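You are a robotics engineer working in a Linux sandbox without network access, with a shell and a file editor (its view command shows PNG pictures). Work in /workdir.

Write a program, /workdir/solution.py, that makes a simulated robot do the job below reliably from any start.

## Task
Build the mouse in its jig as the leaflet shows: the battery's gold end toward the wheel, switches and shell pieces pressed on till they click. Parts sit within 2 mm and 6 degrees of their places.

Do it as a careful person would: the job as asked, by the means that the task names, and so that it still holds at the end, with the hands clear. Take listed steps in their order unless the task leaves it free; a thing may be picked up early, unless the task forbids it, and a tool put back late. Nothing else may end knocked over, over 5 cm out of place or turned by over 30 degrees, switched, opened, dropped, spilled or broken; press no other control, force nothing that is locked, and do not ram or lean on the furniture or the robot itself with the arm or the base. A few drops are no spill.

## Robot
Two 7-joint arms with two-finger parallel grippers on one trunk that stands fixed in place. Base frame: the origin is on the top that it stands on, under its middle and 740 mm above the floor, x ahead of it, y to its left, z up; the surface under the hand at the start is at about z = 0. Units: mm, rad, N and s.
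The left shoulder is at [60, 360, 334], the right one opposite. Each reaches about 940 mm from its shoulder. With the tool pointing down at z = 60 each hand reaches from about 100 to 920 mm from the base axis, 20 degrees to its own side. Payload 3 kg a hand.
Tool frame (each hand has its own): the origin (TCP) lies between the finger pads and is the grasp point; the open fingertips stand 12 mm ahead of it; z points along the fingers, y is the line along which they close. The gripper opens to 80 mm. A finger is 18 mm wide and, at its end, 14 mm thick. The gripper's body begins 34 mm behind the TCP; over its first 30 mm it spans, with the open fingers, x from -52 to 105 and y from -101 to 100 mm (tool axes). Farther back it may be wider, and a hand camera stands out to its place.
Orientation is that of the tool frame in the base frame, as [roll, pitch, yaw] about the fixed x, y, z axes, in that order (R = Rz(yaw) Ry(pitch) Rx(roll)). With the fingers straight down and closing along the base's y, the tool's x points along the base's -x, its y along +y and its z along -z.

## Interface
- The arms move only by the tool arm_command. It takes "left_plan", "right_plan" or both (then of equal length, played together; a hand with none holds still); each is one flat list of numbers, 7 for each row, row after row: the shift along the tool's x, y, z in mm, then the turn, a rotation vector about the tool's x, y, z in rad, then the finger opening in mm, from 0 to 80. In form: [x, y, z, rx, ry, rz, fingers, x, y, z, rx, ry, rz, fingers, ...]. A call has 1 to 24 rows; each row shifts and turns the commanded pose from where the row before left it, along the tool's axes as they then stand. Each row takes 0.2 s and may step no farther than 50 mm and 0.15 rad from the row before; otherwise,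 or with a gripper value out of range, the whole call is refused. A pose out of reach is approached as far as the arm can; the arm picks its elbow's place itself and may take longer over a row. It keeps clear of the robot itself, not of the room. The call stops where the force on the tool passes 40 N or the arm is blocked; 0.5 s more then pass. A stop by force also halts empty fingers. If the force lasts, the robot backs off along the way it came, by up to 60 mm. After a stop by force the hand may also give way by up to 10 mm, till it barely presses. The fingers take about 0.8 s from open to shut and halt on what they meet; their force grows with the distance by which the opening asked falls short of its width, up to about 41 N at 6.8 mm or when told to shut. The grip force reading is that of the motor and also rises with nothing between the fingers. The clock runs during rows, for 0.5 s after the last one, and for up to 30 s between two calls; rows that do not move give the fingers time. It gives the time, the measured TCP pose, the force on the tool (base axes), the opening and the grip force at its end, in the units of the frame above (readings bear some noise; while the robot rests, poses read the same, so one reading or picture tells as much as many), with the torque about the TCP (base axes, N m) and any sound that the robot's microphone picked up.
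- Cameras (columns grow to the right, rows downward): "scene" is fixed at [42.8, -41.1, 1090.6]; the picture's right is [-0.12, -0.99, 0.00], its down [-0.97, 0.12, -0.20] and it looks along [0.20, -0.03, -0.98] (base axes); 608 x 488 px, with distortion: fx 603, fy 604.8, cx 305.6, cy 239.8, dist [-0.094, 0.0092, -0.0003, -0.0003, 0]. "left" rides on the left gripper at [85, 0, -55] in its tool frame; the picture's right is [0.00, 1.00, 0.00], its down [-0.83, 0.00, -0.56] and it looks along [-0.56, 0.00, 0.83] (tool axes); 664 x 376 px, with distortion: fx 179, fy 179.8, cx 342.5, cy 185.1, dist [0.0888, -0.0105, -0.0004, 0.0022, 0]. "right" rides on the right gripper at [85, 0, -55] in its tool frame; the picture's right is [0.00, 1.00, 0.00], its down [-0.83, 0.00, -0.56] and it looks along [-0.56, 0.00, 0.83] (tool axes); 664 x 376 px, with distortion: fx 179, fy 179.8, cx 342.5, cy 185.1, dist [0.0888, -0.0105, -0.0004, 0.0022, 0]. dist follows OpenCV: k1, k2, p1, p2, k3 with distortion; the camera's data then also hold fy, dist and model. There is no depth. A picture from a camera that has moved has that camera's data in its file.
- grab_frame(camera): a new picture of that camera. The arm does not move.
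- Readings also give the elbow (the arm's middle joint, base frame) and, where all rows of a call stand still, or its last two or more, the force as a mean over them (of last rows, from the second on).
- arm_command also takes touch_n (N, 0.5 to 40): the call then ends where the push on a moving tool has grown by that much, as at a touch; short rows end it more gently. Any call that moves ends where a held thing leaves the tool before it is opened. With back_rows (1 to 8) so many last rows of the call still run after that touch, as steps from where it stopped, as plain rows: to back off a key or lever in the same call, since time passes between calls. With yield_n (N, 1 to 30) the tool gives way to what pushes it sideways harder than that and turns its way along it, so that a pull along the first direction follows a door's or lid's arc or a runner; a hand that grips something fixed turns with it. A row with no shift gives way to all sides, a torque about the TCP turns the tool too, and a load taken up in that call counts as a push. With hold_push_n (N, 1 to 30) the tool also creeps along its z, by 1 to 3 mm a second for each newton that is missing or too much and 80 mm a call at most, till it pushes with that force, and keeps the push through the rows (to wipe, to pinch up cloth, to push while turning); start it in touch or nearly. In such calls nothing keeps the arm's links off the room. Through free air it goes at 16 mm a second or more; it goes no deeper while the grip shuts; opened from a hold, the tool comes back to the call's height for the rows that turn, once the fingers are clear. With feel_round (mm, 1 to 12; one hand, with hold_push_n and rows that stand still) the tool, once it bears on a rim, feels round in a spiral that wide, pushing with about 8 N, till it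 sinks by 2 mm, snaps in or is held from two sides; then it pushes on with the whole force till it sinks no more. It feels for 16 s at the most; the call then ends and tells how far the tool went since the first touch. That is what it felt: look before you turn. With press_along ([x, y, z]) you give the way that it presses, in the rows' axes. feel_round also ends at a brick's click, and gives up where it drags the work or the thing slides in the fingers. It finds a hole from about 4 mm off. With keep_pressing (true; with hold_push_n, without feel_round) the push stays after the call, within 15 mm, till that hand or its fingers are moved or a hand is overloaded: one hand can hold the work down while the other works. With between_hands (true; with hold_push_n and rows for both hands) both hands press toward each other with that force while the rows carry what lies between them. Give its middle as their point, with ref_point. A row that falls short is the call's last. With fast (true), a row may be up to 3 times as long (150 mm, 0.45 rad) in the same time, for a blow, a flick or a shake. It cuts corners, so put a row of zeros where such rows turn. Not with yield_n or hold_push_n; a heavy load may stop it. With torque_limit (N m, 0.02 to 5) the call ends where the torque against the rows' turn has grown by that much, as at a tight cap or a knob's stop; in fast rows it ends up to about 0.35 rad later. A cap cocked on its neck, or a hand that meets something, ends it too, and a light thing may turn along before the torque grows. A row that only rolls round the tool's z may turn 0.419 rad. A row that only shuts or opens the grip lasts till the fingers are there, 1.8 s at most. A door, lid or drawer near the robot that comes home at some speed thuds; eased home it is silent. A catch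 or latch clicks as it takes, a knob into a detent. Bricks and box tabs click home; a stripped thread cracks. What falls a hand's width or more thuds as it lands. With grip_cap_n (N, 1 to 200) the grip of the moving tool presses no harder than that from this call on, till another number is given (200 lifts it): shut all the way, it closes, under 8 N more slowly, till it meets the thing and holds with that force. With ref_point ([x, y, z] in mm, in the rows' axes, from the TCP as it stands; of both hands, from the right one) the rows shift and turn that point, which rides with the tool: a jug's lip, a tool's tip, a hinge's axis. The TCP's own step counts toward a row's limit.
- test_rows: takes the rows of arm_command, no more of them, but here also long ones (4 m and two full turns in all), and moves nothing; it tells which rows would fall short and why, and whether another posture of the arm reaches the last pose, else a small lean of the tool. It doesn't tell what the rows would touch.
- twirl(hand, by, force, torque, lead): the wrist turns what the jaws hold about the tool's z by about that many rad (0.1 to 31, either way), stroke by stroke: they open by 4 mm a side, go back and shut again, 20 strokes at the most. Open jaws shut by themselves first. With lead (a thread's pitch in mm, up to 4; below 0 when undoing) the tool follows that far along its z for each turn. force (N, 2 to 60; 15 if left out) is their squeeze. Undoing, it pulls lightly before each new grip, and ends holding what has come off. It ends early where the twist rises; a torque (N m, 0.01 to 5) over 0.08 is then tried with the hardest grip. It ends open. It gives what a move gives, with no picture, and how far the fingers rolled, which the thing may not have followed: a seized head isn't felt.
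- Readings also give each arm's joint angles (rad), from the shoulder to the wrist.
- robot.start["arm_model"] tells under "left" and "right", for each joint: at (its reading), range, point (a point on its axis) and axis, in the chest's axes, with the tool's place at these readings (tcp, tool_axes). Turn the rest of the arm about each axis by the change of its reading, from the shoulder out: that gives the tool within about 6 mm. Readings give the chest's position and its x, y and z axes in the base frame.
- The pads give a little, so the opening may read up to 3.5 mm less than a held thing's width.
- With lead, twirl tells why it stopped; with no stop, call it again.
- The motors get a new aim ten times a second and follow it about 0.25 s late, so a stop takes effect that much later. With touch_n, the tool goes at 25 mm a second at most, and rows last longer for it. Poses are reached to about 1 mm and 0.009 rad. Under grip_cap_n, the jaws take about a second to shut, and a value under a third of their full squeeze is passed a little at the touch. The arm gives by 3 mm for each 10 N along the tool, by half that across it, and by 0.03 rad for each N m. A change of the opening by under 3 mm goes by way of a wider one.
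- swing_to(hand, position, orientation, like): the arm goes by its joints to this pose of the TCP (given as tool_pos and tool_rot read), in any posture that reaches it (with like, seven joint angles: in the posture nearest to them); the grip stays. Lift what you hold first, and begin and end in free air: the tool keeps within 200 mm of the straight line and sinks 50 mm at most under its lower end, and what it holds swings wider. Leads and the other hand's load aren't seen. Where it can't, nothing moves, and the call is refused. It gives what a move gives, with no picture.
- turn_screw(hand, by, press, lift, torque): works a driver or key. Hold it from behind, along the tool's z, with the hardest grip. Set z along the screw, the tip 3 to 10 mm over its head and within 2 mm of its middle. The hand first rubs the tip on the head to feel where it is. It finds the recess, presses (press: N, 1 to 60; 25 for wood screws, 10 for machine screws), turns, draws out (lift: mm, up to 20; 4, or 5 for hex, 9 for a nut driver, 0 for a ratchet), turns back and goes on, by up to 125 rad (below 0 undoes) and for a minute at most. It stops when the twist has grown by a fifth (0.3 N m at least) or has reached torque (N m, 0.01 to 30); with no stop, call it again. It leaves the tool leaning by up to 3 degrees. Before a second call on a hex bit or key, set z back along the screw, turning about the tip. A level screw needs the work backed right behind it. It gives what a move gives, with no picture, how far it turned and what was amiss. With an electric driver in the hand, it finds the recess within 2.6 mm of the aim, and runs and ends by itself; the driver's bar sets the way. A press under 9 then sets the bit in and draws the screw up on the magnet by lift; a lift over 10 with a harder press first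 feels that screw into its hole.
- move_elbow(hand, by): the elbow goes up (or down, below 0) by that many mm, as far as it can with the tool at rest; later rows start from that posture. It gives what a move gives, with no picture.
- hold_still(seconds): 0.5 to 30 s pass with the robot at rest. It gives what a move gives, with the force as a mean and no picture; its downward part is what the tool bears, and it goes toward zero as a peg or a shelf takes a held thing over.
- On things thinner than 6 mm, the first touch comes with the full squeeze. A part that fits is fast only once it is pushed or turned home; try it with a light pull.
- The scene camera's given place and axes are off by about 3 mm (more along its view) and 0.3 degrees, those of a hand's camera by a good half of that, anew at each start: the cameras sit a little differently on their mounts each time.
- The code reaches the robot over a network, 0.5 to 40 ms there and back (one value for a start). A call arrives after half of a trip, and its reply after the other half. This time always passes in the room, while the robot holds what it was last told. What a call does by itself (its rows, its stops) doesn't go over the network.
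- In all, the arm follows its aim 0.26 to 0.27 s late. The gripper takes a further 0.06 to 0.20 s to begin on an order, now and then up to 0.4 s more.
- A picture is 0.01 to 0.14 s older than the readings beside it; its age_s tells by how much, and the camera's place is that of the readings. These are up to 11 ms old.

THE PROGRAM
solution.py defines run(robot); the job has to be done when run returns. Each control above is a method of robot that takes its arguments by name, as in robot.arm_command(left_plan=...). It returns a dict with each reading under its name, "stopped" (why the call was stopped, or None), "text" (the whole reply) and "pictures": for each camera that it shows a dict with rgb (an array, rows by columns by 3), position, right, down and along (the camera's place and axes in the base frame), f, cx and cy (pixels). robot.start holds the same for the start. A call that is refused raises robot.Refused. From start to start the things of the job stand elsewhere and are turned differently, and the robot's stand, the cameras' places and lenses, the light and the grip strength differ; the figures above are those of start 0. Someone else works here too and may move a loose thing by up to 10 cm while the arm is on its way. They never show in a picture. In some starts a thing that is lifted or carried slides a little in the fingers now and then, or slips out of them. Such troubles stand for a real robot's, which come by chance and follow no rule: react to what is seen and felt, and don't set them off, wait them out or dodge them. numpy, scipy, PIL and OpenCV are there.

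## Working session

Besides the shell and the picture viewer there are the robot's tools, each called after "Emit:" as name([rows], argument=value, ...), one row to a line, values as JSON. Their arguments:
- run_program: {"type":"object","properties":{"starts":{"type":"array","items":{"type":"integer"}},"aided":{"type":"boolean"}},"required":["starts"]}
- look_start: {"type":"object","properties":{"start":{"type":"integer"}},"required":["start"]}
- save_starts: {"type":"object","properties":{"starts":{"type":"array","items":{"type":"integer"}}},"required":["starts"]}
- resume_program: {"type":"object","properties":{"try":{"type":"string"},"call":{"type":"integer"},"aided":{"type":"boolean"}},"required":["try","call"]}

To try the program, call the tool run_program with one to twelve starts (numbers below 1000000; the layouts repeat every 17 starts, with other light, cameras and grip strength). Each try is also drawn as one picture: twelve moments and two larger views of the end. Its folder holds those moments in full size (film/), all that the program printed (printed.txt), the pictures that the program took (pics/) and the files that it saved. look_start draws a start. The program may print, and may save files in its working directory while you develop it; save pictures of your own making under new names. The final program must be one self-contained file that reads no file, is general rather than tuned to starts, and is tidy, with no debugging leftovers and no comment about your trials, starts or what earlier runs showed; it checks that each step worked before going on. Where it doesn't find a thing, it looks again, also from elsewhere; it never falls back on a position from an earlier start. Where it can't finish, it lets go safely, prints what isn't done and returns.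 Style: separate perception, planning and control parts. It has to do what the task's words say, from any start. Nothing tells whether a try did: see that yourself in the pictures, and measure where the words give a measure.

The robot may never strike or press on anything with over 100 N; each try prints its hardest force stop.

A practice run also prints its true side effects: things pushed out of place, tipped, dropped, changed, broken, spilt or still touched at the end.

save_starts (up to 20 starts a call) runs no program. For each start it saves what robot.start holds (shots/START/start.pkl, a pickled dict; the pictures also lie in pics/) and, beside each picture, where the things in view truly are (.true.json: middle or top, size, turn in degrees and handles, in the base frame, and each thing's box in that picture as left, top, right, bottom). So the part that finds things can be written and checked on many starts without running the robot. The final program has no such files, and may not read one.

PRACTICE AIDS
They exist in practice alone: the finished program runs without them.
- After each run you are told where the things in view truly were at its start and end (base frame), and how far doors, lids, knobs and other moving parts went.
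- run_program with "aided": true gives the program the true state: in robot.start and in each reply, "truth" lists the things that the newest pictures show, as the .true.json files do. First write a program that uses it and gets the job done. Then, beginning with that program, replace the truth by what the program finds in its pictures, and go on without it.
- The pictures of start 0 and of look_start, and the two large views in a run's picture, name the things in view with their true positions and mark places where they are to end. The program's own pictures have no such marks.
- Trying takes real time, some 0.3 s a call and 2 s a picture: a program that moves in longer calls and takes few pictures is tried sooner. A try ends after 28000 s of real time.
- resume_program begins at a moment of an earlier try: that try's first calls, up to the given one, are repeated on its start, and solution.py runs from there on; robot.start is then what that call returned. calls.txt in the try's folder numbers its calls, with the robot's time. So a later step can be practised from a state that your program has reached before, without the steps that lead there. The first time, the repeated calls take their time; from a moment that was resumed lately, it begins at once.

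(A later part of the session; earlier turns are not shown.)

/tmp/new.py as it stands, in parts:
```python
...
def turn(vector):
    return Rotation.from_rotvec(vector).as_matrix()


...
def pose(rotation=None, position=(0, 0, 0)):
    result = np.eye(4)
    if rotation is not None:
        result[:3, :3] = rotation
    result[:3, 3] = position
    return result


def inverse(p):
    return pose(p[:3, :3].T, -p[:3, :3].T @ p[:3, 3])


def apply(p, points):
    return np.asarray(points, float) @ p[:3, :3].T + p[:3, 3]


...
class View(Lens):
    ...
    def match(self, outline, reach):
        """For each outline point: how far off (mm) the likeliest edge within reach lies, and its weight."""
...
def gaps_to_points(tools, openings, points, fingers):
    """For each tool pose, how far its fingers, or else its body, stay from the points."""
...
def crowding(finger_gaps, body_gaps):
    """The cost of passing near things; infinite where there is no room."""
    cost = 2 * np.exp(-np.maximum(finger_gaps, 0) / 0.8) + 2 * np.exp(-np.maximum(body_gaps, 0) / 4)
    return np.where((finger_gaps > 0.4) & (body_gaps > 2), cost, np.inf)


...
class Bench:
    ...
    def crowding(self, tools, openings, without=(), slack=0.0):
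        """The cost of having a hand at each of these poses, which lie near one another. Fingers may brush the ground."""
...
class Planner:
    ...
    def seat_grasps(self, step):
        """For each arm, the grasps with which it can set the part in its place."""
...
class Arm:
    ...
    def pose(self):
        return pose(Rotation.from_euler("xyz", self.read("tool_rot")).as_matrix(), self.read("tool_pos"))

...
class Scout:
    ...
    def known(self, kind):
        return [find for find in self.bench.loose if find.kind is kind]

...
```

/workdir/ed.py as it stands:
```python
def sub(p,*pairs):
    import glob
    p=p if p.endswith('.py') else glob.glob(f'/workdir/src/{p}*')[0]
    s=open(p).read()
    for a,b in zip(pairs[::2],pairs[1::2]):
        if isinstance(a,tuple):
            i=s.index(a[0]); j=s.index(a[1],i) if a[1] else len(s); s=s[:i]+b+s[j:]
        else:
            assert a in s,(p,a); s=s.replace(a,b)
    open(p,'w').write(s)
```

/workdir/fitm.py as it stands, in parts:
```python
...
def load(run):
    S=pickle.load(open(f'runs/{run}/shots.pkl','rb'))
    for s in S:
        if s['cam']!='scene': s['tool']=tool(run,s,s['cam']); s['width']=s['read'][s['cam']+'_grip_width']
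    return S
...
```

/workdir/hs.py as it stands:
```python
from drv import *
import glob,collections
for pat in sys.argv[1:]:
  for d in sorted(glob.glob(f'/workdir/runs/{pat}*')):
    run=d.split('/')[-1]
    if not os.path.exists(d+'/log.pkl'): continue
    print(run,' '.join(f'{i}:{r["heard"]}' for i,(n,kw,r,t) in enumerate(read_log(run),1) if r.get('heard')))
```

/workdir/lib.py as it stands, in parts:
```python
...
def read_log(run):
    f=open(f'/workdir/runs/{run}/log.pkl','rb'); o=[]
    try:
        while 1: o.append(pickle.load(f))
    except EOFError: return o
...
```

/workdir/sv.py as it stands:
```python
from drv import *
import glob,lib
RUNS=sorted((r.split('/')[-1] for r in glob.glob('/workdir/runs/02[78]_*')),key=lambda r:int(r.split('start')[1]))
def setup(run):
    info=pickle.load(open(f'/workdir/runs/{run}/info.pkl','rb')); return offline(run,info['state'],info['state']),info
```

```bash
cd /workdir && cat > e.py <<'EOF'
from ed import sub
sub('44','''        costs = self.bench.crowding(tools, grasps.widths[number] + RELEASE, self.bench.loose)
''','''        alike = self.bench.known(step.kind)
        costs = self.bench.crowding(tools, grasps.widths[number] + RELEASE, alike)
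''','grasps.widths[number[free]] - SQUEEZE, self.bench.loose)','grasps.widths[number[free]] - SQUEEZE, alike)')
sub('42','''    def unfitted(self):''','''    def known(self, kind):
        return [find for find in self.loose if find.kind is kind]

    def unfitted(self):''',
'''        return [kind for kind in KINDS
                if sum(step.kind is kind for step in self.unfitted()) > sum(find.kind is kind for find in self.loose)]''',
'''        return [kind for kind in KINDS if sum(step.kind is kind for step in self.unfitted()) > len(self.known(kind))]''')
sub('61','''    def known(self, kind):
        return [find for find in self.bench.loose if find.kind is kind]

''','','self.known(','self.bench.known(')
sub('62','''        self.stumbles += doubtful
''','''        self.stumbles += doubtful
        self.planner.seat_grasps.cache_clear()
''')
EOF
python e.py; grep -n "known(" src/*.py; time timeout 550 python t20.py 1 8 9 2 0
```

```text
src/42_grasp.py:168:    def known(self, kind):
src/42_grasp.py:176:        return [kind for kind in KINDS if sum(step.kind is kind for step in self.unfitted()) > len(self.known(kind))]
src/44_plan.py:186:        alike = self.bench.known(step.kind)
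src/61_scout.py:117:            return [sought] * (not self.bench.known(sought)) if sought else self.bench.missing()
src/61_scout.py:162:        while not self.bench.known(kind) or not self.bench.known(kind)[-1].sure:
src/61_scout.py:163:            if self.bench.known(kind):
src/61_scout.py:164:                self.review(self.bench.known(kind)[-1])
src/61_scout.py:169:        return self.bench.known(kind)[-1]
nose strip:
  [. 1. .] | 5w9 P S | 4w9 P S | 4w9 P S
  [-. -1. -.3] | 5w9 P S | 5w9 P S | 5w9 P S
  [1. .3 .1] | NONE | NONE | NONE
  [-1.  .3 .1] | NONE | NONE | NONE
  [ .9 -.  .4] | NONE | NONE | NONE
  [-.9 .  .4] | NONE | NONE | NONE
  [-. -.7 .7] | 4w9 S | 3w9 S | 3w9 S
speed key:
  [1. . .1] | 3w2 P S | 3w2 P S | 4w2 P S
  [-1.  .  .1] | 4w2 P S | 3w2 P S | 3w2 P S
  [-. -1.  .1] | 5w6 P S | 5w6 P S | 5w6 P S
  [-.  .9 .4] | 3w9 S | 3w9 S | 3w9 S
  [-. -.1 -1. ] | 3w2 P S | 3w2 P S | 3w2 P S
  [. 1. .] | 3w6 P S | 3w6 P S | 3w6 P S
  [-. . 1.] | 1w9 S | 1w9 S | 1w9 S
switch:
  [-1. -. -.] | 8w13 P S | 7w13 P S | 7w13 P S
  [. . 1.] | 3w13 S | 3w13 S | 3w13 S
  [ . . -1.] | 5w6 P S | 5w6 P S | 5w6 P S
  [-.4 . -.9] | 7w13 P S | 7w13 P S | 7w13 P S
  [-. 1. -.] | 7w6 P S | 7w6 P S | 7w6 P S
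lens:
  [. . 1.] | 2w5 S | 2w5 S | 2w5 S
  [-.  1. -.3] | 5w18 P S | 5w18 P S | 5w18 P S
  [-1.  . -.3] | 4w12 P S | 4w12 P S | 4w12 P S
  [-. -. -1.] | 4w12 P S | 4w12 P S | 4w12 P S
real	0m42.910s
user	1m12.198s
sys	0m0.958s
```

Emit:
run_program(starts=[98,113,99,84,108,83,85,93], aided=true)

```text
start 98: the simulator could not run this start; take another

start 113: the simulator could not run this start; take another

start 99: the program ran to its end; ended at 1502 s after 782 calls; force stops 0; side effects: none; picture: runs/038_start99/film.png
truly, at the start (base frame, mm): sensor lens middle [253.0, -324.0, 20.0], turned 23.0 degrees; mouse circuit board middle [375.0, 161.0, 21.0], turned 106.0 degrees; steel weight middle [108.0, -13.0, 7.0], turned 7.0 degrees; steel weight middle [307.0, -19.0, 19.0], turned 136.0 degrees; scroll wheel middle [255.0, 0.0, 26.0], turned -90.0 degrees; mouse battery middle [393.0, -183.0, 19.0], turned 20.0 degrees; red microswitch middle [215.0, 219.0, 17.0], turned 168.0 degrees; nose strip middle [175.0, -211.0, 16.0], turned -46.0 degrees; orange speed key middle [343.0, -118.0, 16.0], turned -173.0 degrees; left mouse button middle [347.0, -66.0, 20.0], turned -167.0 degrees; right mouse button middle [384.0, 84.0, 20.0], turned 6.0 degrees; teal palm cover middle [161.0, 90.0, 27.0], turned 79.0 degrees; mouse leaflet middle [575.0, -85.0, 133.0], turned -90.0 degrees; brown work board middle [300.0, -85.0, 15.0], turned -90.0 degrees
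truly, at the end (base frame, mm): scroll wheel middle [284.0, -83.0, 37.0], turned -89.0 degrees; nose strip middle [302.0, -84.0, 27.0], turned -90.0 degrees; orange speed key middle [263.0, -84.0, 37.0], turned -89.0 degrees; left mouse button middle [281.0, -67.0, 33.0], turned -89.0 degrees; right mouse button middle [281.0, -100.0, 33.0], turned -89.0 degrees; teal palm cover middle [225.0, -85.0, 33.0], turned -89.0 degrees
The mouse is built.
775 [2457s cpu 308s]

start 84: the program ran to its end; ended at 1770 s after 948 calls; force stops 0; side effects: none; picture: runs/038_start84/film.png
truly, at the start (base frame, mm): sensor lens middle [304.0, -76.0, 20.0], turned 131.0 degrees; mouse circuit board middle [466.0, 204.0, 21.0], turned 115.0 degrees; steel weight middle [304.0, -147.0, 19.0], turned 17.0 degrees; steel weight middle [225.0, -214.0, 19.0], turned -153.0 degrees; scroll wheel middle [305.0, 100.0, 26.0], turned -90.0 degrees; mouse battery middle [168.0, 221.0, 7.0], turned -1.0 degrees; red microswitch middle [389.0, 169.0, 17.0], turned 146.0 degrees; red microswitch middle [330.0, 248.0, 17.0], turned -13.0 degrees; nose strip middle [282.0, 65.0, 16.0], turned -40.0 degrees; orange speed key middle [421.0, -212.0, 16.0], turned -109.0 degrees; left mouse button middle [371.0, 271.0, 20.0], turned -96.0 degrees; right mouse button middle [515.0, 85.0, 19.0], turned -175.0 degrees; teal palm cover middle [440.0, -1.0, 28.0], turned -10.0 degrees; mouse leaflet middle [625.0, 15.0, 133.0], turned -90.0 degrees
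truly, at the end (base frame, mm): scroll wheel middle [334.0, 16.0, 37.0], turned -90.0 degrees; orange speed key middle [313.0, 15.0, 37.0], turned -90.0 degrees; left mouse button middle [331.0, 32.0, 33.0], turned -89.0 degrees; right mouse button middle [331.0, -2.0, 33.0], turned -90.0 degrees; teal palm cover middle [275.0, 15.0, 33.0], turned -90.0 degrees
!! 292 it is no longer where it was seen
!! 699 it does not sit in its place
!! 765 it does not sit in its place
!! 831 it does not sit in its place
The mouse is built.
940 [2707s cpu 375s]

start 108: the program ran to its end; ended at 1663 s after 867 calls; force stops 0; side effects: none; picture: runs/038_start108/film.png
truly, at the start (base frame, mm): sensor lens middle [180.0, -44.0, 8.0], turned 83.0 degrees; mouse circuit board middle [193.0, -96.0, 21.0], turned -60.0 degrees; steel weight middle [239.0, -282.0, 19.0], turned -117.0 degrees; steel weight middle [463.0, -159.0, 19.0], turned -78.0 degrees; scroll wheel middle [305.0, 50.0, 26.0], turned -90.0 degrees; mouse battery middle [462.0, -205.0, 19.0], turned -7.0 degrees; nose strip middle [182.0, -279.0, 4.0], turned 176.0 degrees; orange speed key middle [146.0, -169.0, 2.0], turned -163.0 degrees; left mouse button middle [380.0, -184.0, 20.0], turned 93.0 degrees; right mouse button middle [209.0, -258.0, 20.0], turned 77.0 degrees; teal palm cover middle [233.0, 260.0, 28.0], turned -162.0 degrees; mouse leaflet middle [625.0, -35.0, 133.0], turned -90.0 degrees
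truly, at the end (base frame, mm): scroll wheel middle [333.0, -35.0, 37.0], turned -91.0 degrees; orange speed key middle [312.0, -35.0, 37.0], turned -90.0 degrees; left mouse button middle [330.0, -18.0, 33.0], turned -89.0 degrees; right mouse button middle [330.0, -51.0, 33.0], turned -91.0 degrees; teal palm cover middle [274.0, -34.0, 33.0], turned -90.0 degrees
!! 322 it does not sit in its place
!! 628 it slipped out of the fingers
!! 646 the fingers missed it
!! 758 it slid in the fingers
!! 780 it slid in the fingers
!! 798 it slid in the fingers
The mouse is built.
863 [2590s cpu 303s]

start 83: the program ran to its end; ended at 1300 s after 678 calls; force stops 0; side effects: none; picture: runs/038_start83/film.png
truly, at the start (base frame, mm): sensor lens middle [394.0, -76.0, 20.0], turned -156.0 degrees; mouse circuit board middle [408.0, -145.0, 21.0], turned -93.0 degrees; steel weight middle [340.0, -233.0, 19.0], turned 135.0 degrees; scroll wheel middle [255.0, 50.0, 26.0], turned -90.0 degrees; mouse battery middle [423.0, 12.0, 19.0], turned 80.0 degrees; nose strip middle [371.0, 37.0, 16.0], turned -29.0 degrees; left mouse button middle [89.0, -94.0, 8.0], turned 100.0 degrees; right mouse button middle [265.0, -98.0, 20.0], turned -5.0 degrees; teal palm cover middle [361.0, 167.0, 28.0], turned 41.0 degrees; mouse leaflet middle [575.0, -35.0, 133.0], turned -90.0 degrees; brown work board middle [300.0, -35.0, 15.0], turned -90.0 degrees
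truly, at the end (base frame, mm): sensor lens middle [262.0, -36.0, 22.0], turned -90.0 degrees; mouse circuit board middle [276.0, -36.0, 30.0], turned -90.0 degrees; steel weight middle [227.0, -52.0, 22.0], turned 76.0 degrees; steel weight middle [227.0, -18.0, 22.0], turned -123.0 degrees; scroll wheel middle [284.0, -36.0, 37.0], turned -90.0 degrees; mouse battery middle [226.0, -36.0, 21.0], turned -90.0 degrees; nose strip middle [302.0, -36.0, 27.0], turned -90.0 degrees; orange speed key middle [263.0, -36.0, 37.0], turned -90.0 degrees; left mouse button middle [281.0, -19.0, 33.0], turned -90.0 degrees; right mouse button middle [281.0, -53.0, 33.0], turned -91.0 degrees; teal palm cover middle [225.0, -35.0, 33.0], turned -90.0 degrees
The mouse is built.
674 [2188s cpu 277s]

start 85: the simulator could not run this start; take another

start 93: the program did not end by itself; ended at 82 s after 59 calls; force stops 0; side effects: none; picture: runs/038_start93/film.png
truly, at the start (base frame, mm): sensor lens middle [408.0, -113.0, 20.0], turned -174.0 degrees; mouse circuit board middle [477.0, 111.0, 21.0], turned -28.0 degrees; steel weight middle [424.0, -217.0, 19.0], turned -85.0 degrees; steel weight middle [245.0, -168.0, 19.0], turned 66.0 degrees; scroll wheel middle [305.0, 50.0, 26.0], turned -90.0 degrees; mouse battery middle [161.0, -170.0, 7.0], turned -33.0 degrees; red microswitch middle [377.0, 88.0, 17.0], turned 124.0 degrees; red microswitch middle [426.0, 196.0, 17.0], turned -150.0 degrees; nose strip middle [377.0, -299.0, 16.0], turned -132.0 degrees; orange speed key middle [237.0, -310.0, 16.0], turned -8.0 degrees; left mouse button middle [420.0, -237.0, 21.0], turned 37.0 degrees; right mouse button middle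 [326.0, -108.0, 20.0], turned -142.0 degrees; teal palm cover middle [184.0, -10.0, 22.0], turned -153.0 degrees; mouse leaflet middle [635.0, -31.0, 133.0], turned -90.0 degrees; brown work board middle [350.0, -35.0, 15.0], turned -90.0 degrees; grey mouse base middle [300.0, -35.0, 19.0], turned -90.0 degrees
truly, at the end (base frame, mm): sensor lens middle [408.0, -113.0, 20.0], turned -174.0 degrees; mouse circuit board middle [477.0, 111.0, 21.0], turned -28.0 degrees; steel weight middle [245.0, -168.0, 19.0], turned 66.0 degrees; scroll wheel middle [305.0, 50.0, 26.0], turned -90.0 degrees; mouse battery middle [161.0, -170.0, 7.0], turned -33.0 degrees; red microswitch middle [426.0, 196.0, 17.0], turned -150.0 degrees; nose strip middle [377.0, -299.0, 16.0], turned -132.0 degrees; orange speed key middle [237.0, -310.0, 16.0], turned -8.0 degrees; left mouse button middle [420.0, -237.0, 21.0], turned 37.0 degrees; right mouse button middle [326.0, -108.0, 20.0], turned -142.0 degrees; teal palm cover middle [184.0, -10.0, 22.0], turned -153.0 degrees; grey mouse base middle [300.0, -35.0, 19.0], turned -90.0 degrees; brown work board middle [350.0, -35.0, 15.0], turned -90.0 degrees
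```

```bash
cd /workdir; df -h . /tmp | cat; free -m; ls runs | tail -9; ls runs/038_start93; tail -5 runs/038_start93/printed.txt; tail -5 runs/038_start93/out.txt; tail -3 runs/038_start93/calls.txt | cut -c1-200; du -sh runs; ps aux --sort=-%mem | head -5 | cut -c1-160
```

```text
Filesystem      Size  Used Avail Use% Mounted on
/dev/vda        252G  6.9G   75G   9% /
/dev/vda        252G  6.9G   75G   9% /
               total        used        free      shared  buff/cache   available
Mem:            3984         389        3393          13         461        3595
Swap:              0           0           0
037_start81
038_start108
038_start113
038_start83
038_start84
038_start85
038_start93
038_start98
038_start99
calls.txt
cam
film
film.png
fit
log.pkl
out.txt
pics
printed.txt
solution.py
start.pkl
  calibrated left 48 [299.99 -34.85  12.01] [ -0.   0. -90.] [-1.09 -0.13 -0.16] [ 0.   0.1 -0. ]
  REFUSED 28 swing_to right [ 298.33 -139.01  103.73]
  calibrated right 46 [299.91 -34.88  12.01] [ -0.   0. -90.] [ 1.07 -0.85  3.02] [-0.2  0.2 -0.2]
56 80.0 s swing_to
57 81.7 s swing_to
58 81.7 s grab_frame
5.4G	runs
USER       PID %CPU %MEM    VSZ   RSS TTY      STAT START   TIME COMMAND
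root         1  0.5  0.3  68772 15764 ?        S<Ll Dec22   3:48 /process_api --firecracker-init --addr 0.0.0.0:2024 --max-ws-buffer-size 32768 --block-local-co
agent     7774  0.0  0.1   7112  4240 ?        R    03:51   0:00 ps aux --sort=-%mem
agent     7776  0.0  0.0   7696  3316 ?        S    03:51   0:00 cut -c1-160
```

```bash
cd /workdir && python hs.py 038; grep -n -B12 '^!!' runs/038_start84/out.txt | cut -c1-175 | tail -75
```

```text
038_start108 181:snap 202:snap 378:snap 505:snap 583:snap 628:thud 726:snap 853:snap
038_start113 
038_start83 210:snap 237:snap 399:snap 461:snap 534:snap 622:snap 664:snap
038_start84 209:snap 251:snap 466:snap 527:snap 602:snap 663:pop 673:snap 674:pop 678:snap 708:pop 739:snap 740:pop 744:snap 773:pop 810:snap 840:pop 873:snap 878:snap 931:snap
038_start85 
038_start93 
038_start98 
038_start99 233:snap 268:snap 454:snap 521:snap 597:snap 670:snap 766:snap
56-259 wheel  [1468s cpu 248s]
57-  review 265 [ 0.39 -0.02 -0.06] [ 0.  -0.  -1.9] 0.92
58-  again 0.68 0.18 cost 1.5
59-  grasp right [-0.09  0.54 -0.05] [0.  0.1 0.1] width 6.2 of 7.2 [-0.1  0.5 -0.8] 0
60-  held 1 [0.22 0.11 0.31] [ 0.4 -0.  -0.1] 23 0.99 6.2
61-  hover 277 right [ 0.   -0.11 17.05] [-127.3  127.3    0. ]
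62-  held 1 [0.07 0.23 0.2 ] [0.6 0.  0.1] 24 1.05 6.2
63-   poke [-0.79 -0.33  0.09] 2 0 6.2
64-  base 287 [ 0.55 -0.39 -0.07] [-0.  -0.  -0.9] 1.64 placed [-1.02 -0.36 -0.01] [ 0.   2.4 -1.5] 0.86 true [0.7 0.2 0.5] yaw -91.0 tilt 18
65-   still wheel 0.84 [-0.03  0.04  0.02] [-0.1 -0.   0.3]
66-287 battery  [1514s cpu 254s]
67-  again -0.32 0.16 cost 1.5
68:!! 292 it is no longer where it was seen 
--
168-  grasp left [ 0.34 -0.24  0.1 ] [-0.   0.1  0.2] width 54.2 of 56.0 [ 0.7 -1.1  0.1] 0
169-  held 3 [-0.16  0.51  0.81] [-0.1  1.6  0.6] 123 0.84 54.2
170-  hover 659 left [18.33 30.8  22.93] [  33.3 -163.5    3.8]
171-  held 1 [-0.27  0.06 -0.42] [ 1.5 -2.  -0.2] 126 0.84 54.2
172-   poke [-0.38 -0.26  6.73] 5 0 54.2
173-  base 669 [-0.29 -0.72 -0.09] [-0.  -0.  -1.4] 1.64 placed [0.93 1.13 1.71] [-0.   1.3 -0.8] 1.05 true [-0.7 -0.1 -1.5] yaw -93.0 tilt 3
174-   press nose strip 673 [ 1.45 -0.58 -0.8 ] [ 0.2 -0.  -0.1] {'snaps': 6, 'pops': 1} [11.81 57.19 37.19] [-0.  0. -1.]
175-   press speed key 678 [ 0.49 -0.15  0.38] [0.1 0.1 0.1] {'snaps': 7, 'pops': 2} [10.34 24.2  49.5 ] [ 0.  0. -1.]
176-   press right button 683 [-0.28 -0.73  0.55] [ 0.2  0.1 -0.1] {'snaps': 7, 'pops': 2} [32.85 20.83 45.73] [-0.  0. -1.]
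177-  base 689 [ 0.05 -1.18 -0.09] [-0.   0.  -0.8] 1.32 placed [-0.   -0.28 -0.09] [ 0.3 -2.9  1.4] 0.93 true [ 0.  -0.   0.3] yaw -90.0 tilt 0
178-   press right button 693 [ 0.66 -0.94 -1.25] [-0.  -0.1  0.1] {'snaps': 7, 'pops': 2} [32.92 20.68 45.73] [-0.  0. -1.]
179-  base 699 [-0.69 -0.58 -0.1 ] [-0.   0.  -0.4] 1.26 placed [-0.01 -0.1   0.03] [ 0.2 -2.3  1.7] 0.84 true [0.1 0.  0.2] yaw -89.0 tilt 0
180:!! 699 it does not sit in its place 
--
183-  grasp left [0.28 0.21 0.06] [-0.1  0.  -0.3] width 54.1 of 56.0 [ 0.9  1.  -0.5] 0
184-  held 3 [ 0.42 -0.13  0.23] [-0.1  1.4 -0.7] 147 0.92 53.9
185-  hover 725 left [21.72 32.8  23.02] [  33.7 -176.1    0.4]
186-  held 1 [0.2  0.42 0.15] [ 0.1  0.3 -0.3] 118 0.75 53.9
187-   poke [0.27 0.1  6.31] 7 3 53.9
188-  base 735 [-0.57 -1.04 -0.09] [-0.   0.   1.3] 1.6 placed [0.49 0.83 0.84] [-1.3 -0.5  0.7] 1.07 true [ 0.1 -0.3 -0.6] yaw -88.0 tilt 2
189-   press nose strip 739 [ 1.27 -0.6  -0.26] [-0.1 -0.1 -0.2] {'snaps': 8, 'pops': 3} [10.67 56.66 37.65] [-0.  0. -1.]
190-   press speed key 744 [ 0.41 -0.29  0.4 ] [-0.2 -0.1  0.2] {'snaps': 9, 'pops': 4} [10.63 23.7  49.58] [ 0.  0. -1.]
191-   press right button 749 [ 0.41 -0.7   1.46] [ 0.2  0.1 -0.1] {'snaps': 9, 'pops': 4} [27.31 27.82 45.63] [-0.  0. -1.]
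192-  base 755 [-0.51 -0.35 -0.09] [-0.   0.   1.5] 1.6 placed [0.33 0.07 0.62] [ 0.6 -0.2  0. ] 1.05 true [-0.8  0.6 -0.4] yaw -89.0 tilt 0
193-   press right button 759 [ 0.37 -0.67  0.95] [ 0.2 -0.   0.1] {'snaps': 9, 'pops': 4} [33.19 21.65 45.63] [-0.  0. -1.]
194-  base 765 [-0.32 -0.92 -0.09] [-0.   0.   1.9] 1.27 placed [ 0.23 -0.21 -0.11] [ 0.2 -2.4  0.3] 0.85 true [-0.1  0.4  0.3] yaw -89.0 tilt 0
195:!! 765 it does not sit in its place 
--
198-  grasp left [0.32 0.1  0.49] [ 0.1  0.1 -0.3] width 54.0 of 56.0 [ 0.7 -0.6  0.5] 0
199-  held 3 [0.06 0.66 0.05] [ 0.7  0.2 -0.4] 129 0.8 54.0
200-  hover 791 left [21.86 32.   23.14] [  33.9 -174.6   -0.4]
201-  held 1 [ 0.32 -0.23  0.18] [-0.5  0.6 -0.2] 110 0.71 54.0
202-   poke [0.59 0.41 5.93] 9 5 54.0
203-  base 801 [-0.67 -0.4  -0.1 ] [-0.   0.   1.1] 1.55 placed [0.62 0.67 0.98] [-1.1  0.5  0.2] 1.05 true [-0.3 -0.1 -0.8] yaw -89.0 tilt 3
204-   press nose strip 805 [ 0.82 -0.36 -0.16] [ 0.1  0.1 -0.1] {'snaps': 9, 'pops': 5} [10.64 56.71 37.65] [-0.  0. -1.]
205-   press speed key 810 [ 0.07 -0.49  0.21] [0.1 0.1 0.1] {'snaps': 10, 'pops': 5} [10.6  23.75 49.58] [ 0.  0. -1.]
206-   press right button 815 [ 0.96 -0.62  1.36] [-0.   0.3 -0.1] {'snaps': 10, 'pops': 5} [27.25 27.86 45.63] [-0.  0. -1.]
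207-  base 821 [-0.08 -0.67 -0.1 ] [-0.  0.  1.] 1.64 placed [0.3  0.04 0.68] [ 1.7 -0.9  0. ] 1.12 true [-0.3  0.2 -0.5] yaw -89.0 tilt 0
208-   press right button 825 [ 0.84 -0.32  1.06] [-0.2  0.1 -0.1] {'snaps': 10, 'pops': 5} [27.24 27.86 45.63] [-0.  0. -1.]
209-  base 831 [ 0.14 -0.73 -0.1 ] [-0.   0.   0.9] 1.67 placed [ 0.25 -0.13  0.07] [ 1.  -1.   0.1] 1.09 true [-0.1  0.5  0.2] yaw -89.0 tilt 0
210:!! 831 it does not sit in its place 
```

```bash
cd /workdir && dmesg 2>/dev/null | grep -i -E "oom|killed" | tail -8; for s in 98 113 85; do ls runs/038_start$s | tr '\n' ' '; tail -2 runs/038_start$s/out.txt | cut -c1-150; done; cat dev_a.py; sed -n '140,168p;180,183p;210,245p' runs/038_start84/out.txt | cut -c1-175
```

```text
cam fit log.pkl out.txt pics printed.txt solution.py start.pkl   examined 116 [ 395. -123.   16.] 113 2 False ('weight', array([ 395.1, -130.4,   18.4]), 0.97)
  examined 124 [ 231. -347.   16.] 101 2 False ('weight', array([ 226.3, -340.6,   17.9]), 1.01)
cam fit log.pkl out.txt pics printed.txt solution.py start.pkl   examined 92 [309. 236.  16.] 12 2 False None
  examined 97 [423.  20.  16.] 103 2 False ('weight', array([415.9,  18.2,  18.5]), 1.09)
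cam fit log.pkl out.txt pics printed.txt solution.py start.pkl   examined 72 [ 409. -174.   23.] 778 2 False ('circuit board', array([ 414.5, -175.7,   21.2]), 1.02)
  examined 81 [346.  22.  17.] 1133 3 False ('weight', array([356.5,  26.9,  18.2]), 0.82)
import sys; sys.path.insert(0,'/workdir')
from drv import *
def run(robot):
    out=sys.stdout; sys.stdout=open('out.txt','w',1)
    try: lib.run(Logged(robot))
    except Exception: traceback.print_exc(file=sys.stdout)
    print(lib.LOG.n,clock()); sys.stdout=out
    L=open('out.txt').readlines(); print(''.join([l[:110].rstrip()+'\n' for l in L if l.startswith('!!')][-12:]+L[-2:]))
  base 534 [ 0.21 -0.82 -0.09] [-0.  -0.  -1.5] 1.44 placed [0.08 0.35 0.1 ] [3.5 0.4 0.4] 0.86 true [ 0.  -0.3  0. ] yaw -91.0 tilt 0
   still wheel 0.97 [ 0.03 -0.23 -0.11] [-0.1 -0.1  1.8]
   still battery 0.87 [ 0.11 -0.06 -0.12] [-0.  -0.1 -0.3]
   still weight 1.2 [-0.2  -0.3   0.07] [-0.  0. -0.]
   still weight 1.02 [-0.09  0.54  0.1 ] [ 0.  0. -0.]
534 left button  [1960s cpu 305s]
  again 0.98 0.24 cost 3.8
  grasp right [-0.3  -0.45  0.04] [-0.1 -0.1 -0.1] width 8.8 of 10.0 [-0.5  0.1  0.9] 0
  held 3 [0.04 0.35 0.69] [-0.3  0.4 -0.8] 78 0.67 8.8
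  held 2 [ 0.34 -0.18 -0.47] [ 0.5 -0.1  0.5] 103 0.86 8.8
  REFUSED 565 swing_to left [419.11 -79.76 137.55]
  grasp left [-0.31  0.26 -0.05] [-0.1  0.1 -0.1] width 54.2 of 56.0 [-0.3 -0.2 -0.8] 0
  REFUSED 579 swing_to left [409.55 -73.74 141.84]
  held 3 [0.05 0.43 0.18] [-0.  -0.1 -0.4] 102 0.82 54.2
  hover 587 left [-21.33  32.14  22.94] [ -35.5 -176.4   -0. ]
  held 1 [ 0.33 -0.06  0.36] [0.2 0.2 0.2] 85 0.87 54.0
   poke [-0.08 -0.27  6.48] 4 0 54.0
  base 598 [ 0.21 -0.98 -0.09] [-0.  -0.  -1.2] 1.35 placed [0.34 0.43 0.87] [-1.8  1.3 -0.4] 0.95 true [-0.5 -0.3 -0.6] yaw -91.0 tilt 2
   press left button 602 [-0.53  0.24  1.07] [-0.2  0.2 -0.2] {'snaps': 5, 'pops': 0} [-33.13  20.2   45.61] [-0. -0. -1.]
  base 608 [ 0.23 -0.64 -0.09] [-0.  -0.  -1.1] 1.32 placed [-0.11  0.2  -0.17] [-0.2 -0.6 -0.4] 0.72 true [-0.6  0.2  0.4] yaw -91.0 tilt 0
   still weight 1.41 [ 0.03 -0.39  0.05] [-0. -0.  0.]
   still weight 1.01 [0.37 0.31 0.13] [-0. -0.  0.]
608 right button  [2092s cpu 316s]
  again 0.8 1.07 cost 3.8
  grasp right [ 0.32 -0.71  0.77] [0.  0.2 0.2] width 8.9 of 10.0 [0.5 0.1 0.5] 0
  REFUSED 625 swing_to right [413.91 129.6  165.84]
  held 3 [ 0.07 -0.08  1.2 ] [-0.6 -3.   2.5] 89 0.72 8.9
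  held 2 [-1.09 -0.1  -0.17] [ 1.2  0.9 -0.3] 123 0.89 8.9
  grasp left [ 0.34 -0.24  0.1 ] [-0.   0.1  0.2] width 54.2 of 56.0 [ 0.7 -1.1  0.1] 0
!! 699 it does not sit in its place 
700 right button  [2267s cpu 329s]
  again 0.76 0.97 cost 2.0
  grasp left [0.28 0.21 0.06] [-0.1  0.  -0.3] width 54.1 of 56.0 [ 0.9  1.  -0.5] 0
!! 831 it does not sit in its place 
832 right button  [2513s cpu 354s]
  again 0.77 0.98 cost 2.0
  grasp left [0.13 0.47 0.01] [ 0. -0.  0.] width 54.1 of 56.0 [ 0.   0.5 -0.2] 0
  held 3 [ 0.66 -0.09  0.56] [-0.2  0.9 -0.4] 149 0.9 54.3
  hover 859 left [21.55 32.72 23.24] [  34.2 -176.3    0.4]
  held 1 [0.12 0.41 0.08] [ 0.2 -0.1 -0.4] 117 0.73 54.3
   poke [ 0.41 -0.45  6.59] 10 6 54.3
  base 869 [ 0.37 -0.76 -0.1 ] [-0.   0.   0.9] 1.59 placed [1.28 0.66 1.2 ] [-1.1  0.8 -1.6] 1.04 true [-0.8  0.7 -1. ] yaw -91.0 tilt 3
   press nose strip 873 [ 0.98 -0.57  0.05] [ 0.1  0.2 -0.2] {'snaps': 11, 'pops': 6} [10.61 56.74 37.65] [-0.  0. -1.]
   press right button 878 [ 0.38 -0.54  1.17] [ 0.2 -0.1 -0.1] {'snaps': 12, 'pops': 6} [27.2  27.89 45.63] [-0.  0. -1.]
  base 884 [ 0.23 -0.53 -0.11] [-0.   0.   0.8] 1.61 placed [ 0.27 -0.08  0.4 ] [ 1.2 -1.  -0.2] 1.1 true [-0.3 -0.4 -0.2] yaw -90.0 tilt 0
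   still weight 0.35 [-0.29 -0.65  0.  ] [ 0.  0. -0.]
   still weight 1.16 [-0.48  0.66 -0.02] [-0.5 -0.1  0. ]
884 weight  [2606s cpu 363s]
  base 890 [ 0.25 -0.67 -0.11] [-0.   0.   0.3] 1.56 placed [ 0.81 -0.02 -0.39] [-1.6 -6.3  0. ] 1.35 true [-0.3  0.2  1.3] yaw -62.0 tilt 0
  base 896 [ 0.22 -0.8  -0.13] [-0.   0.   0.3] 1.47 placed [ 0.52 -0.13 -0.25] [-2.5 -2.4  0. ] 1.43 true [-0.1 -0.1  1.2] yaw -62.0 tilt 0
896 palm cover  [2622s cpu 368s]
  review 902 [0.31 0.11 0.15] [ 0.3 -0.   0.4] 0.89
  again 0.84 0.4 cost 1.4
  grasp left [ 0.01  0.16 -0.3 ] [0.  0.1 0. ] width 55.1 of 55.5 [-0.3  0.3  0.1] 0
  REFUSED 917 swing_to left [428.41 109.72 131.4 ]
  held 3 [-0.32  0.1  -0.68] [ 0.3 -1.3 -0.1] 204 0.91 54.9
  REFUSED 924 swing_to left [291.19  14.82 110.  ]
  hover 928 left [-0.09 -8.09 21.91] [124.6 124.5  -5.1]
  held 1 [ 0.01 -0.01  0.08] [-0.2 -0.   0. ] 150 0.55 54.9
   poke [-0.13  0.88 -0.7 ] 13 6 55.2
  base 938 [ 0.07  0.41 -0.14] [-0.   0.   0.2] 1.4 placed [ 0.25 -0.2  -0.96] [0.2 0.5 0.1] 0.95 true [0.5 0.4 0.8] yaw -90.0 tilt 0
The mouse is built.
940 [2707s cpu 375s]
```

```bash
cd /workdir && cat lg.py; python lg.py 038_start84 660 679; python lg.py 038_start84 737 745;  python lg.py 038_start84 803 806; python lg.py 038_start84 871 875; python hs.py 03 | grep pop | cut -c1-250
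```

```text
from drv import *
import glob
run=glob.glob(f'/workdir/runs/{sys.argv[1]}*')[0].split('/')[-1]; a,b=int(sys.argv[2]),int(sys.argv[3])
L=read_log(run); n0=len(open(f'runs/{run}/calls.txt').readlines())-len(L)
for i,(n,kw,r,t) in enumerate(L,n0+1):
    if a<=i<=b and n!='grab_frame':
        h=kw.get('hand') or ('left' if 'left_plan' in kw else 'right'); R=Rotation.from_euler('xyz',r[h+'_tool_rot']).as_matrix()
        f=lambda v,d=1:'('+' '.join(f'{x:.{d}f}' for x in v)+')'
        print(i,n[:3],h[0],'%.0fs'%r['time'],f(r[h+'_tool_pos']),'z'+f(R[:,2],2),'y'+f(R[:,1],2),'F'+f(r[h+'_contact_force'],0),'w',r[h+'_grip_width'],f(r[h+'_joint angles']) if len(sys.argv)>4 else '',(r['stopped'] or '')[20:70],r.get('heard') or '')
661 swi l 1235s (328.0 -4.1 49.1) z(0.01 0.22 -0.98) y(0.93 0.35 0.09) F(0 -0 -1) w 54.2   
662 arm l 1238s (327.7 -4.1 43.0) z(0.01 0.21 -0.98) y(0.93 0.35 0.09) F(1 -1 2) w 54.2   
663 arm l 1239s (326.9 -4.0 42.4) z(0.01 0.22 -0.98) y(0.93 0.35 0.09) F(-0 0 -0) w 59.2   pop
664 arm l 1241s (326.9 -3.7 109.9) z(0.01 0.21 -0.98) y(0.93 0.35 0.09) F(-1 -1 -0) w 59.2   
665 swi l 1243s (328.5 -45.5 69.2) z(0.01 -0.02 -1.00) y(0.97 0.26 0.00) F(-0 0 -0) w 59.2   
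667 swi l 1245s (294.0 -51.7 130.9) z(-0.08 -0.15 -0.98) y(1.00 0.00 -0.08) F(0 -0 -1) w 59.2   
668 swi l 1247s (315.3 -66.8 71.3) z(-0.22 -0.19 -0.96) y(0.69 -0.72 -0.01) F(1 -1 -0) w 59.2   
670 swi l 1251s (356.4 2.4 110.1) z(-0.00 0.00 -1.00) y(-0.03 -1.00 -0.00) F(0 0 0) w 59.2   
671 arm l 1253s (356.7 1.7 64.6) z(-0.00 0.00 -1.00) y(-0.03 -1.00 -0.00) F(-0 0 -1) w 33.0   
672 swi l 1254s (356.5 2.0 56.7) z(0.00 0.00 -1.00) y(-0.03 -1.00 -0.00) F(0 -0 -1) w 4.8   
673 arm l 1258s (357.7 1.5 48.3) z(0.00 0.00 -1.00) y(-0.03 -1.00 -0.00) F(1 -1 1) w 0.1  eft hand): the force on the tool changed by as muc snap
674 arm l 1260s (355.9 1.5 108.8) z(0.00 0.00 -1.00) y(-0.03 -1.00 -0.00) F(0 0 0) w 0.1   pop
675 swi l 1262s (323.1 4.4 109.6) z(0.00 0.00 -1.00) y(-0.03 -1.00 -0.00) F(0 0 -0) w 0.1   
676 arm l 1263s (323.4 4.6 77.0) z(0.00 0.00 -1.00) y(-0.03 -1.00 -0.00) F(-0 -0 -0) w 0.1   
677 swi l 1264s (323.5 4.5 69.7) z(0.00 0.00 -1.00) y(-0.03 -1.00 -0.00) F(0 -0 -1) w 0.1   
678 arm l 1268s (323.8 4.2 61.8) z(-0.00 0.00 -1.00) y(-0.03 -1.00 -0.00) F(0 1 2) w 0.1  eft hand): the force on the tool changed by as muc snap
679 arm l 1270s (322.7 5.7 109.4) z(0.00 0.00 -1.00) y(-0.03 -1.00 -0.00) F(0 1 -0) w 0.1   
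737 arm l 1377s (356.3 7.0 64.8) z(-0.00 0.00 -1.00) y(0.02 -1.00 -0.00) F(-1 0 -1) w 30.7   
738 swi l 1378s (355.9 6.0 57.4) z(0.00 -0.00 -1.00) y(0.02 -1.00 0.00) F(0 0 0) w 0.0   
739 arm l 1382s (357.2 5.6 49.3) z(0.00 -0.00 -1.00) y(0.02 -1.00 0.00) F(0 0 1) w 0.0  eft hand): the force on the tool changed by as muc snap
740 arm l 1384s (356.0 6.7 109.9) z(0.00 -0.00 -1.00) y(0.02 -1.00 0.00) F(-1 0 -1) w 0.0   pop
741 swi l 1386s (323.0 5.9 109.6) z(0.00 -0.00 -1.00) y(0.02 -1.00 0.00) F(0 0 -0) w 0.0   
742 arm l 1387s (321.9 5.2 77.7) z(0.00 -0.00 -1.00) y(0.02 -1.00 0.00) F(0 1 -0) w 0.0   
743 swi l 1388s (322.9 5.7 69.1) z(0.00 -0.00 -1.00) y(0.02 -1.00 0.00) F(0 0 -0) w 0.0   
744 arm l 1392s (323.4 5.2 61.9) z(0.00 -0.00 -1.00) y(0.02 -1.00 0.00) F(1 0 2) w 0.0  eft hand): the force on the tool changed by as muc snap
745 arm l 1394s (321.8 6.3 109.8) z(0.00 -0.00 -1.00) y(0.02 -1.00 0.00) F(1 -0 1) w 0.0   
803 arm l 1498s (356.4 5.6 65.4) z(0.00 -0.00 -1.00) y(0.02 -1.00 0.00) F(0 -0 0) w 29.1   
804 swi l 1499s (356.9 6.0 57.6) z(-0.00 0.00 -1.00) y(0.02 -1.00 -0.00) F(-0 0 -0) w 1.7   
805 arm l 1503s (357.4 5.7 49.4) z(-0.00 0.00 -1.00) y(0.02 -1.00 -0.00) F(0 1 2) w 0.1  eft hand): the force on the tool changed by as muc 
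806 arm l 1505s (356.3 6.0 109.8) z(-0.00 0.00 -1.00) y(0.02 -1.00 -0.00) F(0 0 -0) w 0.1   
871 arm l 1625s (356.0 4.3 66.0) z(-0.00 -0.00 -1.00) y(0.01 -1.00 0.00) F(0 -1 1) w 29.2   
872 swi l 1626s (355.8 4.2 57.3) z(-0.00 -0.00 -1.00) y(0.01 -1.00 0.00) F(0 -0 -0) w 0.0   
873 arm l 1630s (357.2 4.3 49.6) z(-0.00 0.00 -1.00) y(0.01 -1.00 -0.00) F(0 1 0) w 0.0  eft hand): the force on the tool changed by as muc snap
874 arm l 1632s (356.0 4.6 109.8) z(-0.00 -0.00 -1.00) y(0.01 -1.00 0.00) F(0 1 0) w 0.0   
875 swi l 1636s (327.5 -12.0 110.0) z(0.00 0.00 -1.00) y(1.00 0.01 0.00) F(-0 1 1) w 0.0   
030_start42 224:snap 246:snap 469:snap 533:snap 607:pop 620:snap 712:snap 775:snap
030_start48 312:snap 346:snap 530:snap 592:snap 686:pop 698:snap 772:snap 805:snap
032_start58 205:snap 227:snap 769:snap 869:snap 933:pop 944:snap 1022:snap 1093:snap
032_start60 192:snap 210:thud 250:snap 461:snap 536:snap 562:thud 618:thud 716:pop 726:snap
032_start65 250:snap 273:snap 467:snap 484:thud 546:snap 612:pop 622:snap 683:snap 816:snap
033_start66 205:snap 233:snap 433:snap 503:snap 579:snap 756:pop 766:snap 821:snap
033_start67 203:snap 245:snap 424:snap 486:snap 560:snap 622:pop 632:snap 684:snap
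033_start68 197:snap 221:snap 377:snap 440:snap 511:pop 521:snap 610:snap 664:snap
033_start69 213:snap 251:snap 492:snap 555:snap 658:thud 715:pop 718:pop 729:pop 786:snap 815:thud 864:snap 915:snap
033_start71 217:snap 252:snap 430:snap 492:snap 539:thud 639:pop 653:snap 724:snap 791:thud 897:snap
033_start72 193:snap 222:snap 435:snap 501:snap 575:snap 706:snap 746:pop 777:snap
033_start73 200:snap 221:snap 394:snap 467:snap 575:pop 602:snap 678:snap 721:snap
033_start79 184:snap 227:snap 545:snap 634:snap 760:pop 771:snap
038_start84 209:snap 251:snap 466:snap 527:snap 602:snap 663:pop 673:snap 674:pop 678:snap 708:pop 739:snap 740:pop 744:snap 773:pop 810:snap 840:pop 873:snap 878:snap 931:snap
```

```bash
cd /workdir && cat src/17_hand.py drv.py; ls t1[5-9].py; head -30 t15.py
```

```text
TIP = 12.0
CAMERA_MOUNT = pose(tool_axes((-0.5608, 0, 0.828), -X), (85, 0, -55))
FINGER_BOXES = np.array([((-9, 0, -6), (9, 14, TIP)), ((-10, 8, -14), (10, 20, -6)), ((-10.5, 11, -37), (10.5, 26, -14))])
BODY_BOXES = np.array([((-22, -103, -70), (22, 103, -35)), ((-32, -103, -104), (32, 103, -70)),
                       ((-52, -22, -78), (-20, 22, -37)), ((-20, -90, -158), (20, 90, -100)),
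                       ((-45, -20, -230), (45, 20, -100)), ((-36, -40, -230), (36, 40, -100)),
                       ((20, -14, -90), (100, 14, -66)), ((73, -17, -75), (100, 17, -47)), ((85, -17, -88), (114, 17, -56))], float)
CAMERA_BOXES = 3


def hand_boxes(opening):
    fingers = FINGER_BOXES + Y * opening / 2
    return np.sort(np.concatenate([fingers, fingers * (1, -1, 1), BODY_BOXES]), 1)


def hand_shape(opening):
    return Shape([block(*(low + high)[:2] / 2, *(high - low)[:2], low[2], high[2], GREY)
                  for low, high in hand_boxes(opening)[:-CAMERA_BOXES]])


def box_marks(boxes, spacing):
    """Points over the faces of the boxes, at most this far apart."""
    marks = []
    for low, high in boxes:
        points = np.array(list(itertools.product(*map(np.linspace, low, high, np.ceil((high - low) / spacing).astype(int) + 1))))
        marks.append(points[box_distance(points, low, high) > -1e-6])
    marks = np.concatenate(marks)
    return marks[np.all([box_distance(marks, *box) > -1 for box in boxes], 0)]


FINGER_MARKS = box_marks(hand_boxes(0.01)[:2 * len(FINGER_BOXES):len(FINGER_BOXES)], (18, 14, 2))
BODY_MARKS = box_marks(BODY_BOXES, (300, 70, 300))
BODY_SKIN = box_marks(BODY_BOXES, 10)
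"""dev driver"""
from lib import *
import lib, traceback
def restore(b,run,call):
    s=pickle.load(open(f'/workdir/runs/{run}/state_{call}.pkl','rb')); F=lambda k:k and Find(KINDS[k[0]],*k[1:])
    b.bench.set_jig(s['jig']); b.bench.base=s.get('base',s['jig']); b.bench.loose=[F(k) for k in s['loose']]; b.bench.fitted={STEPS[i]:F(k) for i,k in s['fitted'].items()}
    for a,v in zip(b.arms,s['arms']): a.camera.error,a.camera.bias,a.aim,a.opening=v[:4]; a.held=F(v[4])
    b.scout.last_seen=b.bench.jig[:3,3]
def from_truth(b,truth):
    w=np.array([t for t in truth if 'wheel' in t['name']][0]['centre'])-(5,85,14)
    b.bench.set_jig(pose(MR,w))
    for t in truth:
        if t['name'] in TRUE:
            k=TRUE[t['name']]; c=np.array(t['centre']); up=min(k.rests+k.shape.rests,key=lambda u:abs(u[2]-np.cos(np.radians(t.get('tilt',0))))) if k is not BATTERY else Z
            b.bench.loose.append(Find(k,lying(k,up,0,np.r_[c[:2],b.bench.level(c)]) if k is not WHEEL else b.bench.jig@WHEEL_STAND))
def true_of(b,kind):
    return [(apply(inverse(b.bench.jig),t['centre']).round(1),t['yaw'],t.get('tilt')) for t in lib.LOG.last.get('truth') or [] if TRUE.get(t['name']) is kind]
class Fake:
    Refused=RuntimeError
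    def __init__(s,run,call):
        s.start=pickle.load(open(f'/workdir/runs/{run}/start.pkl','rb'))
        L=read_log(run); n0=len(open(f'/workdir/runs/{run}/calls.txt').readlines())-len(L)
        for n,kw,r,t in L[:call-n0]: s.start.update(r)
def offline(run,call,state):
    b=Builder(Fake(run,call)); restore(b,run,state); return b
t15.py
t16.py
t17.py
t18.py
t19.py
from sv import *
D=pickle.load(open('v/poses.pkl','rb'))
C=[(6,(182,-280)),(11,(101,-2)),(15,(22,-81))]
_p=Planner.picks
def picks(self,arm,find,grasps,openings,costs):
  tools=grasps.poses; c=costs+arm.reach.awkwardness(tools)
  for W in retreats(tools):
    ch=least(c,500); n=[len(costs),int(np.isfinite(c).sum())]
    for d in(5,11,20): ch=ch[np.isfinite(self.bench.crowding(shifted(tools[ch],d*W[ch]),openings[ch],[find]))]; n.append(len(ch))
    F=self.approaches(arm,list(map(way_to_grasp,tools[ch],W[ch])),c[ch]); F=[a for a in F if np.isfinite(a.cost)]; n.append(len(F))
    G=[a for a in self.approaches(arm,[[t] for t in tools[ch]],c[ch]) if np.isfinite(a.cost)]
    n.append(sum(self.bench.way_is_clear(*a.path[::-1]) for a in F)); print('  ',arm.side,n,'ik at end only',len(G),G and G[0].postures)
    if F and not n[-1]:
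        for a in F[:3]:
            T=np.concatenate([np.linspace(a.path[2],a.path[1],4),np.linspace(a.path[1],a.path[0],4)]); print('      ',a.path[2][:3,2],a.path[2][:3,0],np.array([self.bench.ground_gap(apply(t,BODY_SKIN)).min() for t in T]).round(),BODY_SKIN[self.bench.ground_gap(apply(T[0],BODY_SKIN)).argmin()])
  ok=np.isfinite(costs)
  if ok.any() and arm.side=='left': print('     z',tools[ok,:2,2].min(0),tools[ok,:2,2].max(0),'x',np.histogram(np.arctan2(tools[ok,1,0],tools[ok,0,0]),12,(-np.pi,np.pi))[0])
  return []
Planner.picks=picks
for c in C[:2]:
    run=[r for r in RUNS if int(r[-2:])%17==c[0]][0]
    b,info=setup(run); b.bench.loose=[Find(KINDS[k],p) for k,p in D[run]]
    f=min(b.bench.loose,key=lambda f:np.linalg.norm(f.centre[:2]-c[1]))
    b.bench.loose=[f]; print(c)
    b.planner.makeshift_pick(f); print(' rake'); b.planner.raking(f)
```

```bash
cd /workdir && cat > t23.py <<'EOF'
"""finger-nose and button-nose gaps at the poke and at the release"""
from drv import *
import glob,re
num=lambda s:np.array(list(map(float,re.findall(r'-?\d+\.?\d*',s))))
fine=NOSE.shape.skin
for d in sorted(glob.glob('runs/03[458]_*')+glob.glob('runs/039_*')+glob.glob('runs/04*')):
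    run=d[5:]
    if not os.path.exists(d+'/calls.txt') or not os.path.exists(d+'/out.txt'): continue
    L=read_log(run); n0=len(open(d+'/calls.txt').readlines())-len(L); name=None
    for l in open(d+'/out.txt'):
        m=re.match(r'(\d+) ([a-z ]+?)  \[',l)
        if m: name=m[2]; st=pickle.load(open(f'{d}/state_{m[1]}.pkl','rb'))
        if l.startswith('  hover') and 'button' in name:
            v=num(l); n=int(v[0]); h=l.split()[2]; g=pose(turn(np.radians(v[4:7])),v[1:4]); o=f'{run} {name[0]} {h[0]} {v[1:4].round()} z{g[:3,2].round(2)}'
            K=LEFT_BUTTON if name[0]=='l' else RIGHT_BUTTON
            for c,kw,r,t in L[n:n+12]:
                if c!='arm_command': continue
                T=inverse(st['base'])@pose(Rotation.from_euler('xyz',r[h+'_tool_rot']).as_matrix(),r[h+'_tool_pos']); w=r[h+'_grip_width']
                if T[2,3]>60: break
                gap=gaps_to_points(T[None],np.array([w]),fine,True)[0]; b=cKDTree(fine).query(apply(T@inverse(g),K.shape.skin))[0].min()
                o+=f' | w{w:.0f} f{gap:.1f} b{b:.1f} z{T[2,3]:.1f} {r.get("heard") or ""}'
            print(o)
EOF
python t23.py
```

```text
035_start100 l r [-22.  32.  23.] z[-0.03  0.01 -1.  ] | w54 f1.4 b1.5 z31.4  | w59 f3.4 b1.5 z31.4 
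035_start100 r l [23. 33. 21.] z[-0.23 -0.1  -0.97] | w54 f3.2 b2.2 z32.0  | w54 f1.8 b1.0 z29.0  | w59 f3.9 b1.0 z28.9 
035_start75 l l [-18.  31.  22.] z[-0.25  0.09 -0.96] | w54 f0.9 b1.3 z30.4  | w54 f0.9 b0.8 z30.3  | w60 f3.1 b0.9 z30.2 
035_start75 r l [22. 32. 23.] z[ 0.01  0.   -1.  ] | w54 f2.1 b0.6 z31.8  | w54 f2.5 b0.6 z32.8  | w59 f4.4 b0.6 z32.7 
035_start76 l r [-26.  34.  17.] z[ 0.63 -0.29 -0.72] | w54 f2.2 b1.5 z25.4  | w59 f4.3 b1.4 z25.3 
035_start76 r r [22. 32. 23.] z[ 0.01  0.01 -1.  ] | w54 f1.9 b1.7 z31.9  | w54 f1.9 b1.8 z31.9  | w59 f3.9 b2.2 z32.2 
035_start77 l r [-23.  33.  23.] z[ 0.02 -0.02 -1.  ] | w54 f2.1 b1.7 z31.3  | w59 f3.8 b1.7 z31.3 
035_start77 r r [22. 33. 22.] z[-0.01 -0.   -1.  ] | w54 f1.5 b2.1 z30.7  | w54 f2.1 b2.3 z31.8  | w59 f4.1 b2.4 z31.8 
035_start91 l r [-21.  32.  23.] z[-0.02 -0.   -1.  ] | w54 f1.5 b1.8 z31.3  | w59 f3.5 b2.4 z31.2 
035_start91 r l [21. 33. 24.] z[ 0.04 -0.02 -1.  ] | w54 f2.2 b1.8 z31.8  | w60 f4.7 b1.8 z31.8 
035_start96 l r [-22.  33.  25.] z[-0.11  0.01 -0.99] | w54 f2.5 b1.5 z33.0  | w60 f4.6 b1.5 z33.0 
035_start96 r l [22. 32. 23.] z[-0.01 -0.01 -1.  ] | w54 f3.5 b2.5 z35.0  | w54 f2.0 b1.4 z31.7  | w59 f4.0 b1.4 z31.6 
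038_start108 l r [-23.  33.  24.] z[-0.06  0.01 -1.  ] | w54 f4.9 b2.7 z36.2  | w54 f3.3 b0.8 z33.6  | w54 f3.2 b0.7 z33.4  | w59 f4.7 b0.4 z33.1 
038_start108 r l [22. 32. 24.] z[-0.03  0.   -1.  ] | w54 f2.2 b1.2 z31.9  | w59 f3.2 b0.8 z31.9 
038_start83 l r [-24.  34.  22.] z[ 0.2  -0.1  -0.97] | w54 f2.4 b1.1 z30.3  | w59 f4.5 b1.3 z30.2 
038_start83 r r [18. 31. 23.] z[ 0.24  0.09 -0.97] | w54 f2.2 b1.9 z33.8  | w54 f2.3 b2.1 z34.6  | w54 f2.2 b1.7 z34.2  | w54 f0.9 b1.6 z31.4  | w54 f0.8 b1.6 z31.3  | w59 f2.6 b1.9 z31.0 
038_start84 l l [-21.  32.  23.] z[-0.  0. -1.] | w54 f0.8 b1.5 z31.0  | w64 f5.2 b1.5 z30.9  | w68 f6.9 b1.5 z30.9 
038_start84 r l [18. 31. 23.] z[-0.21 -0.09 -0.97] | w54 f0.2 b1.0 z31.1  | w59 f1.2 b0.9 z30.5 pop
038_start84 r l [22. 33. 23.] z[-0.01 -0.01 -1.  ] | w54 f1.8 b1.6 z30.9  | w59 f4.1 b1.7 z30.9 
038_start84 r l [22. 32. 23.] z[-0.04 -0.   -1.  ] | w54 f1.6 b2.0 z30.6  | w59 f3.7 b2.0 z30.6 
038_start84 r l [22. 33. 23.] z[-0.01 -0.01 -1.  ] | w54 f1.6 b1.6 z31.4  | w59 f3.6 b1.6 z31.4 
038_start99 l l [-19.  31.  24.] z[-0.22  0.09 -0.97] | w54 f2.6 b1.8 z34.5  | w54 f0.6 b1.8 z31.2  | w59 f2.6 b1.7 z31.2 
038_start99 r l [22. 33. 24.] z[ 0.11  0.02 -0.99] | w54 f2.8 b1.4 z32.9  | w59 f4.6 b1.3 z32.9 
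```

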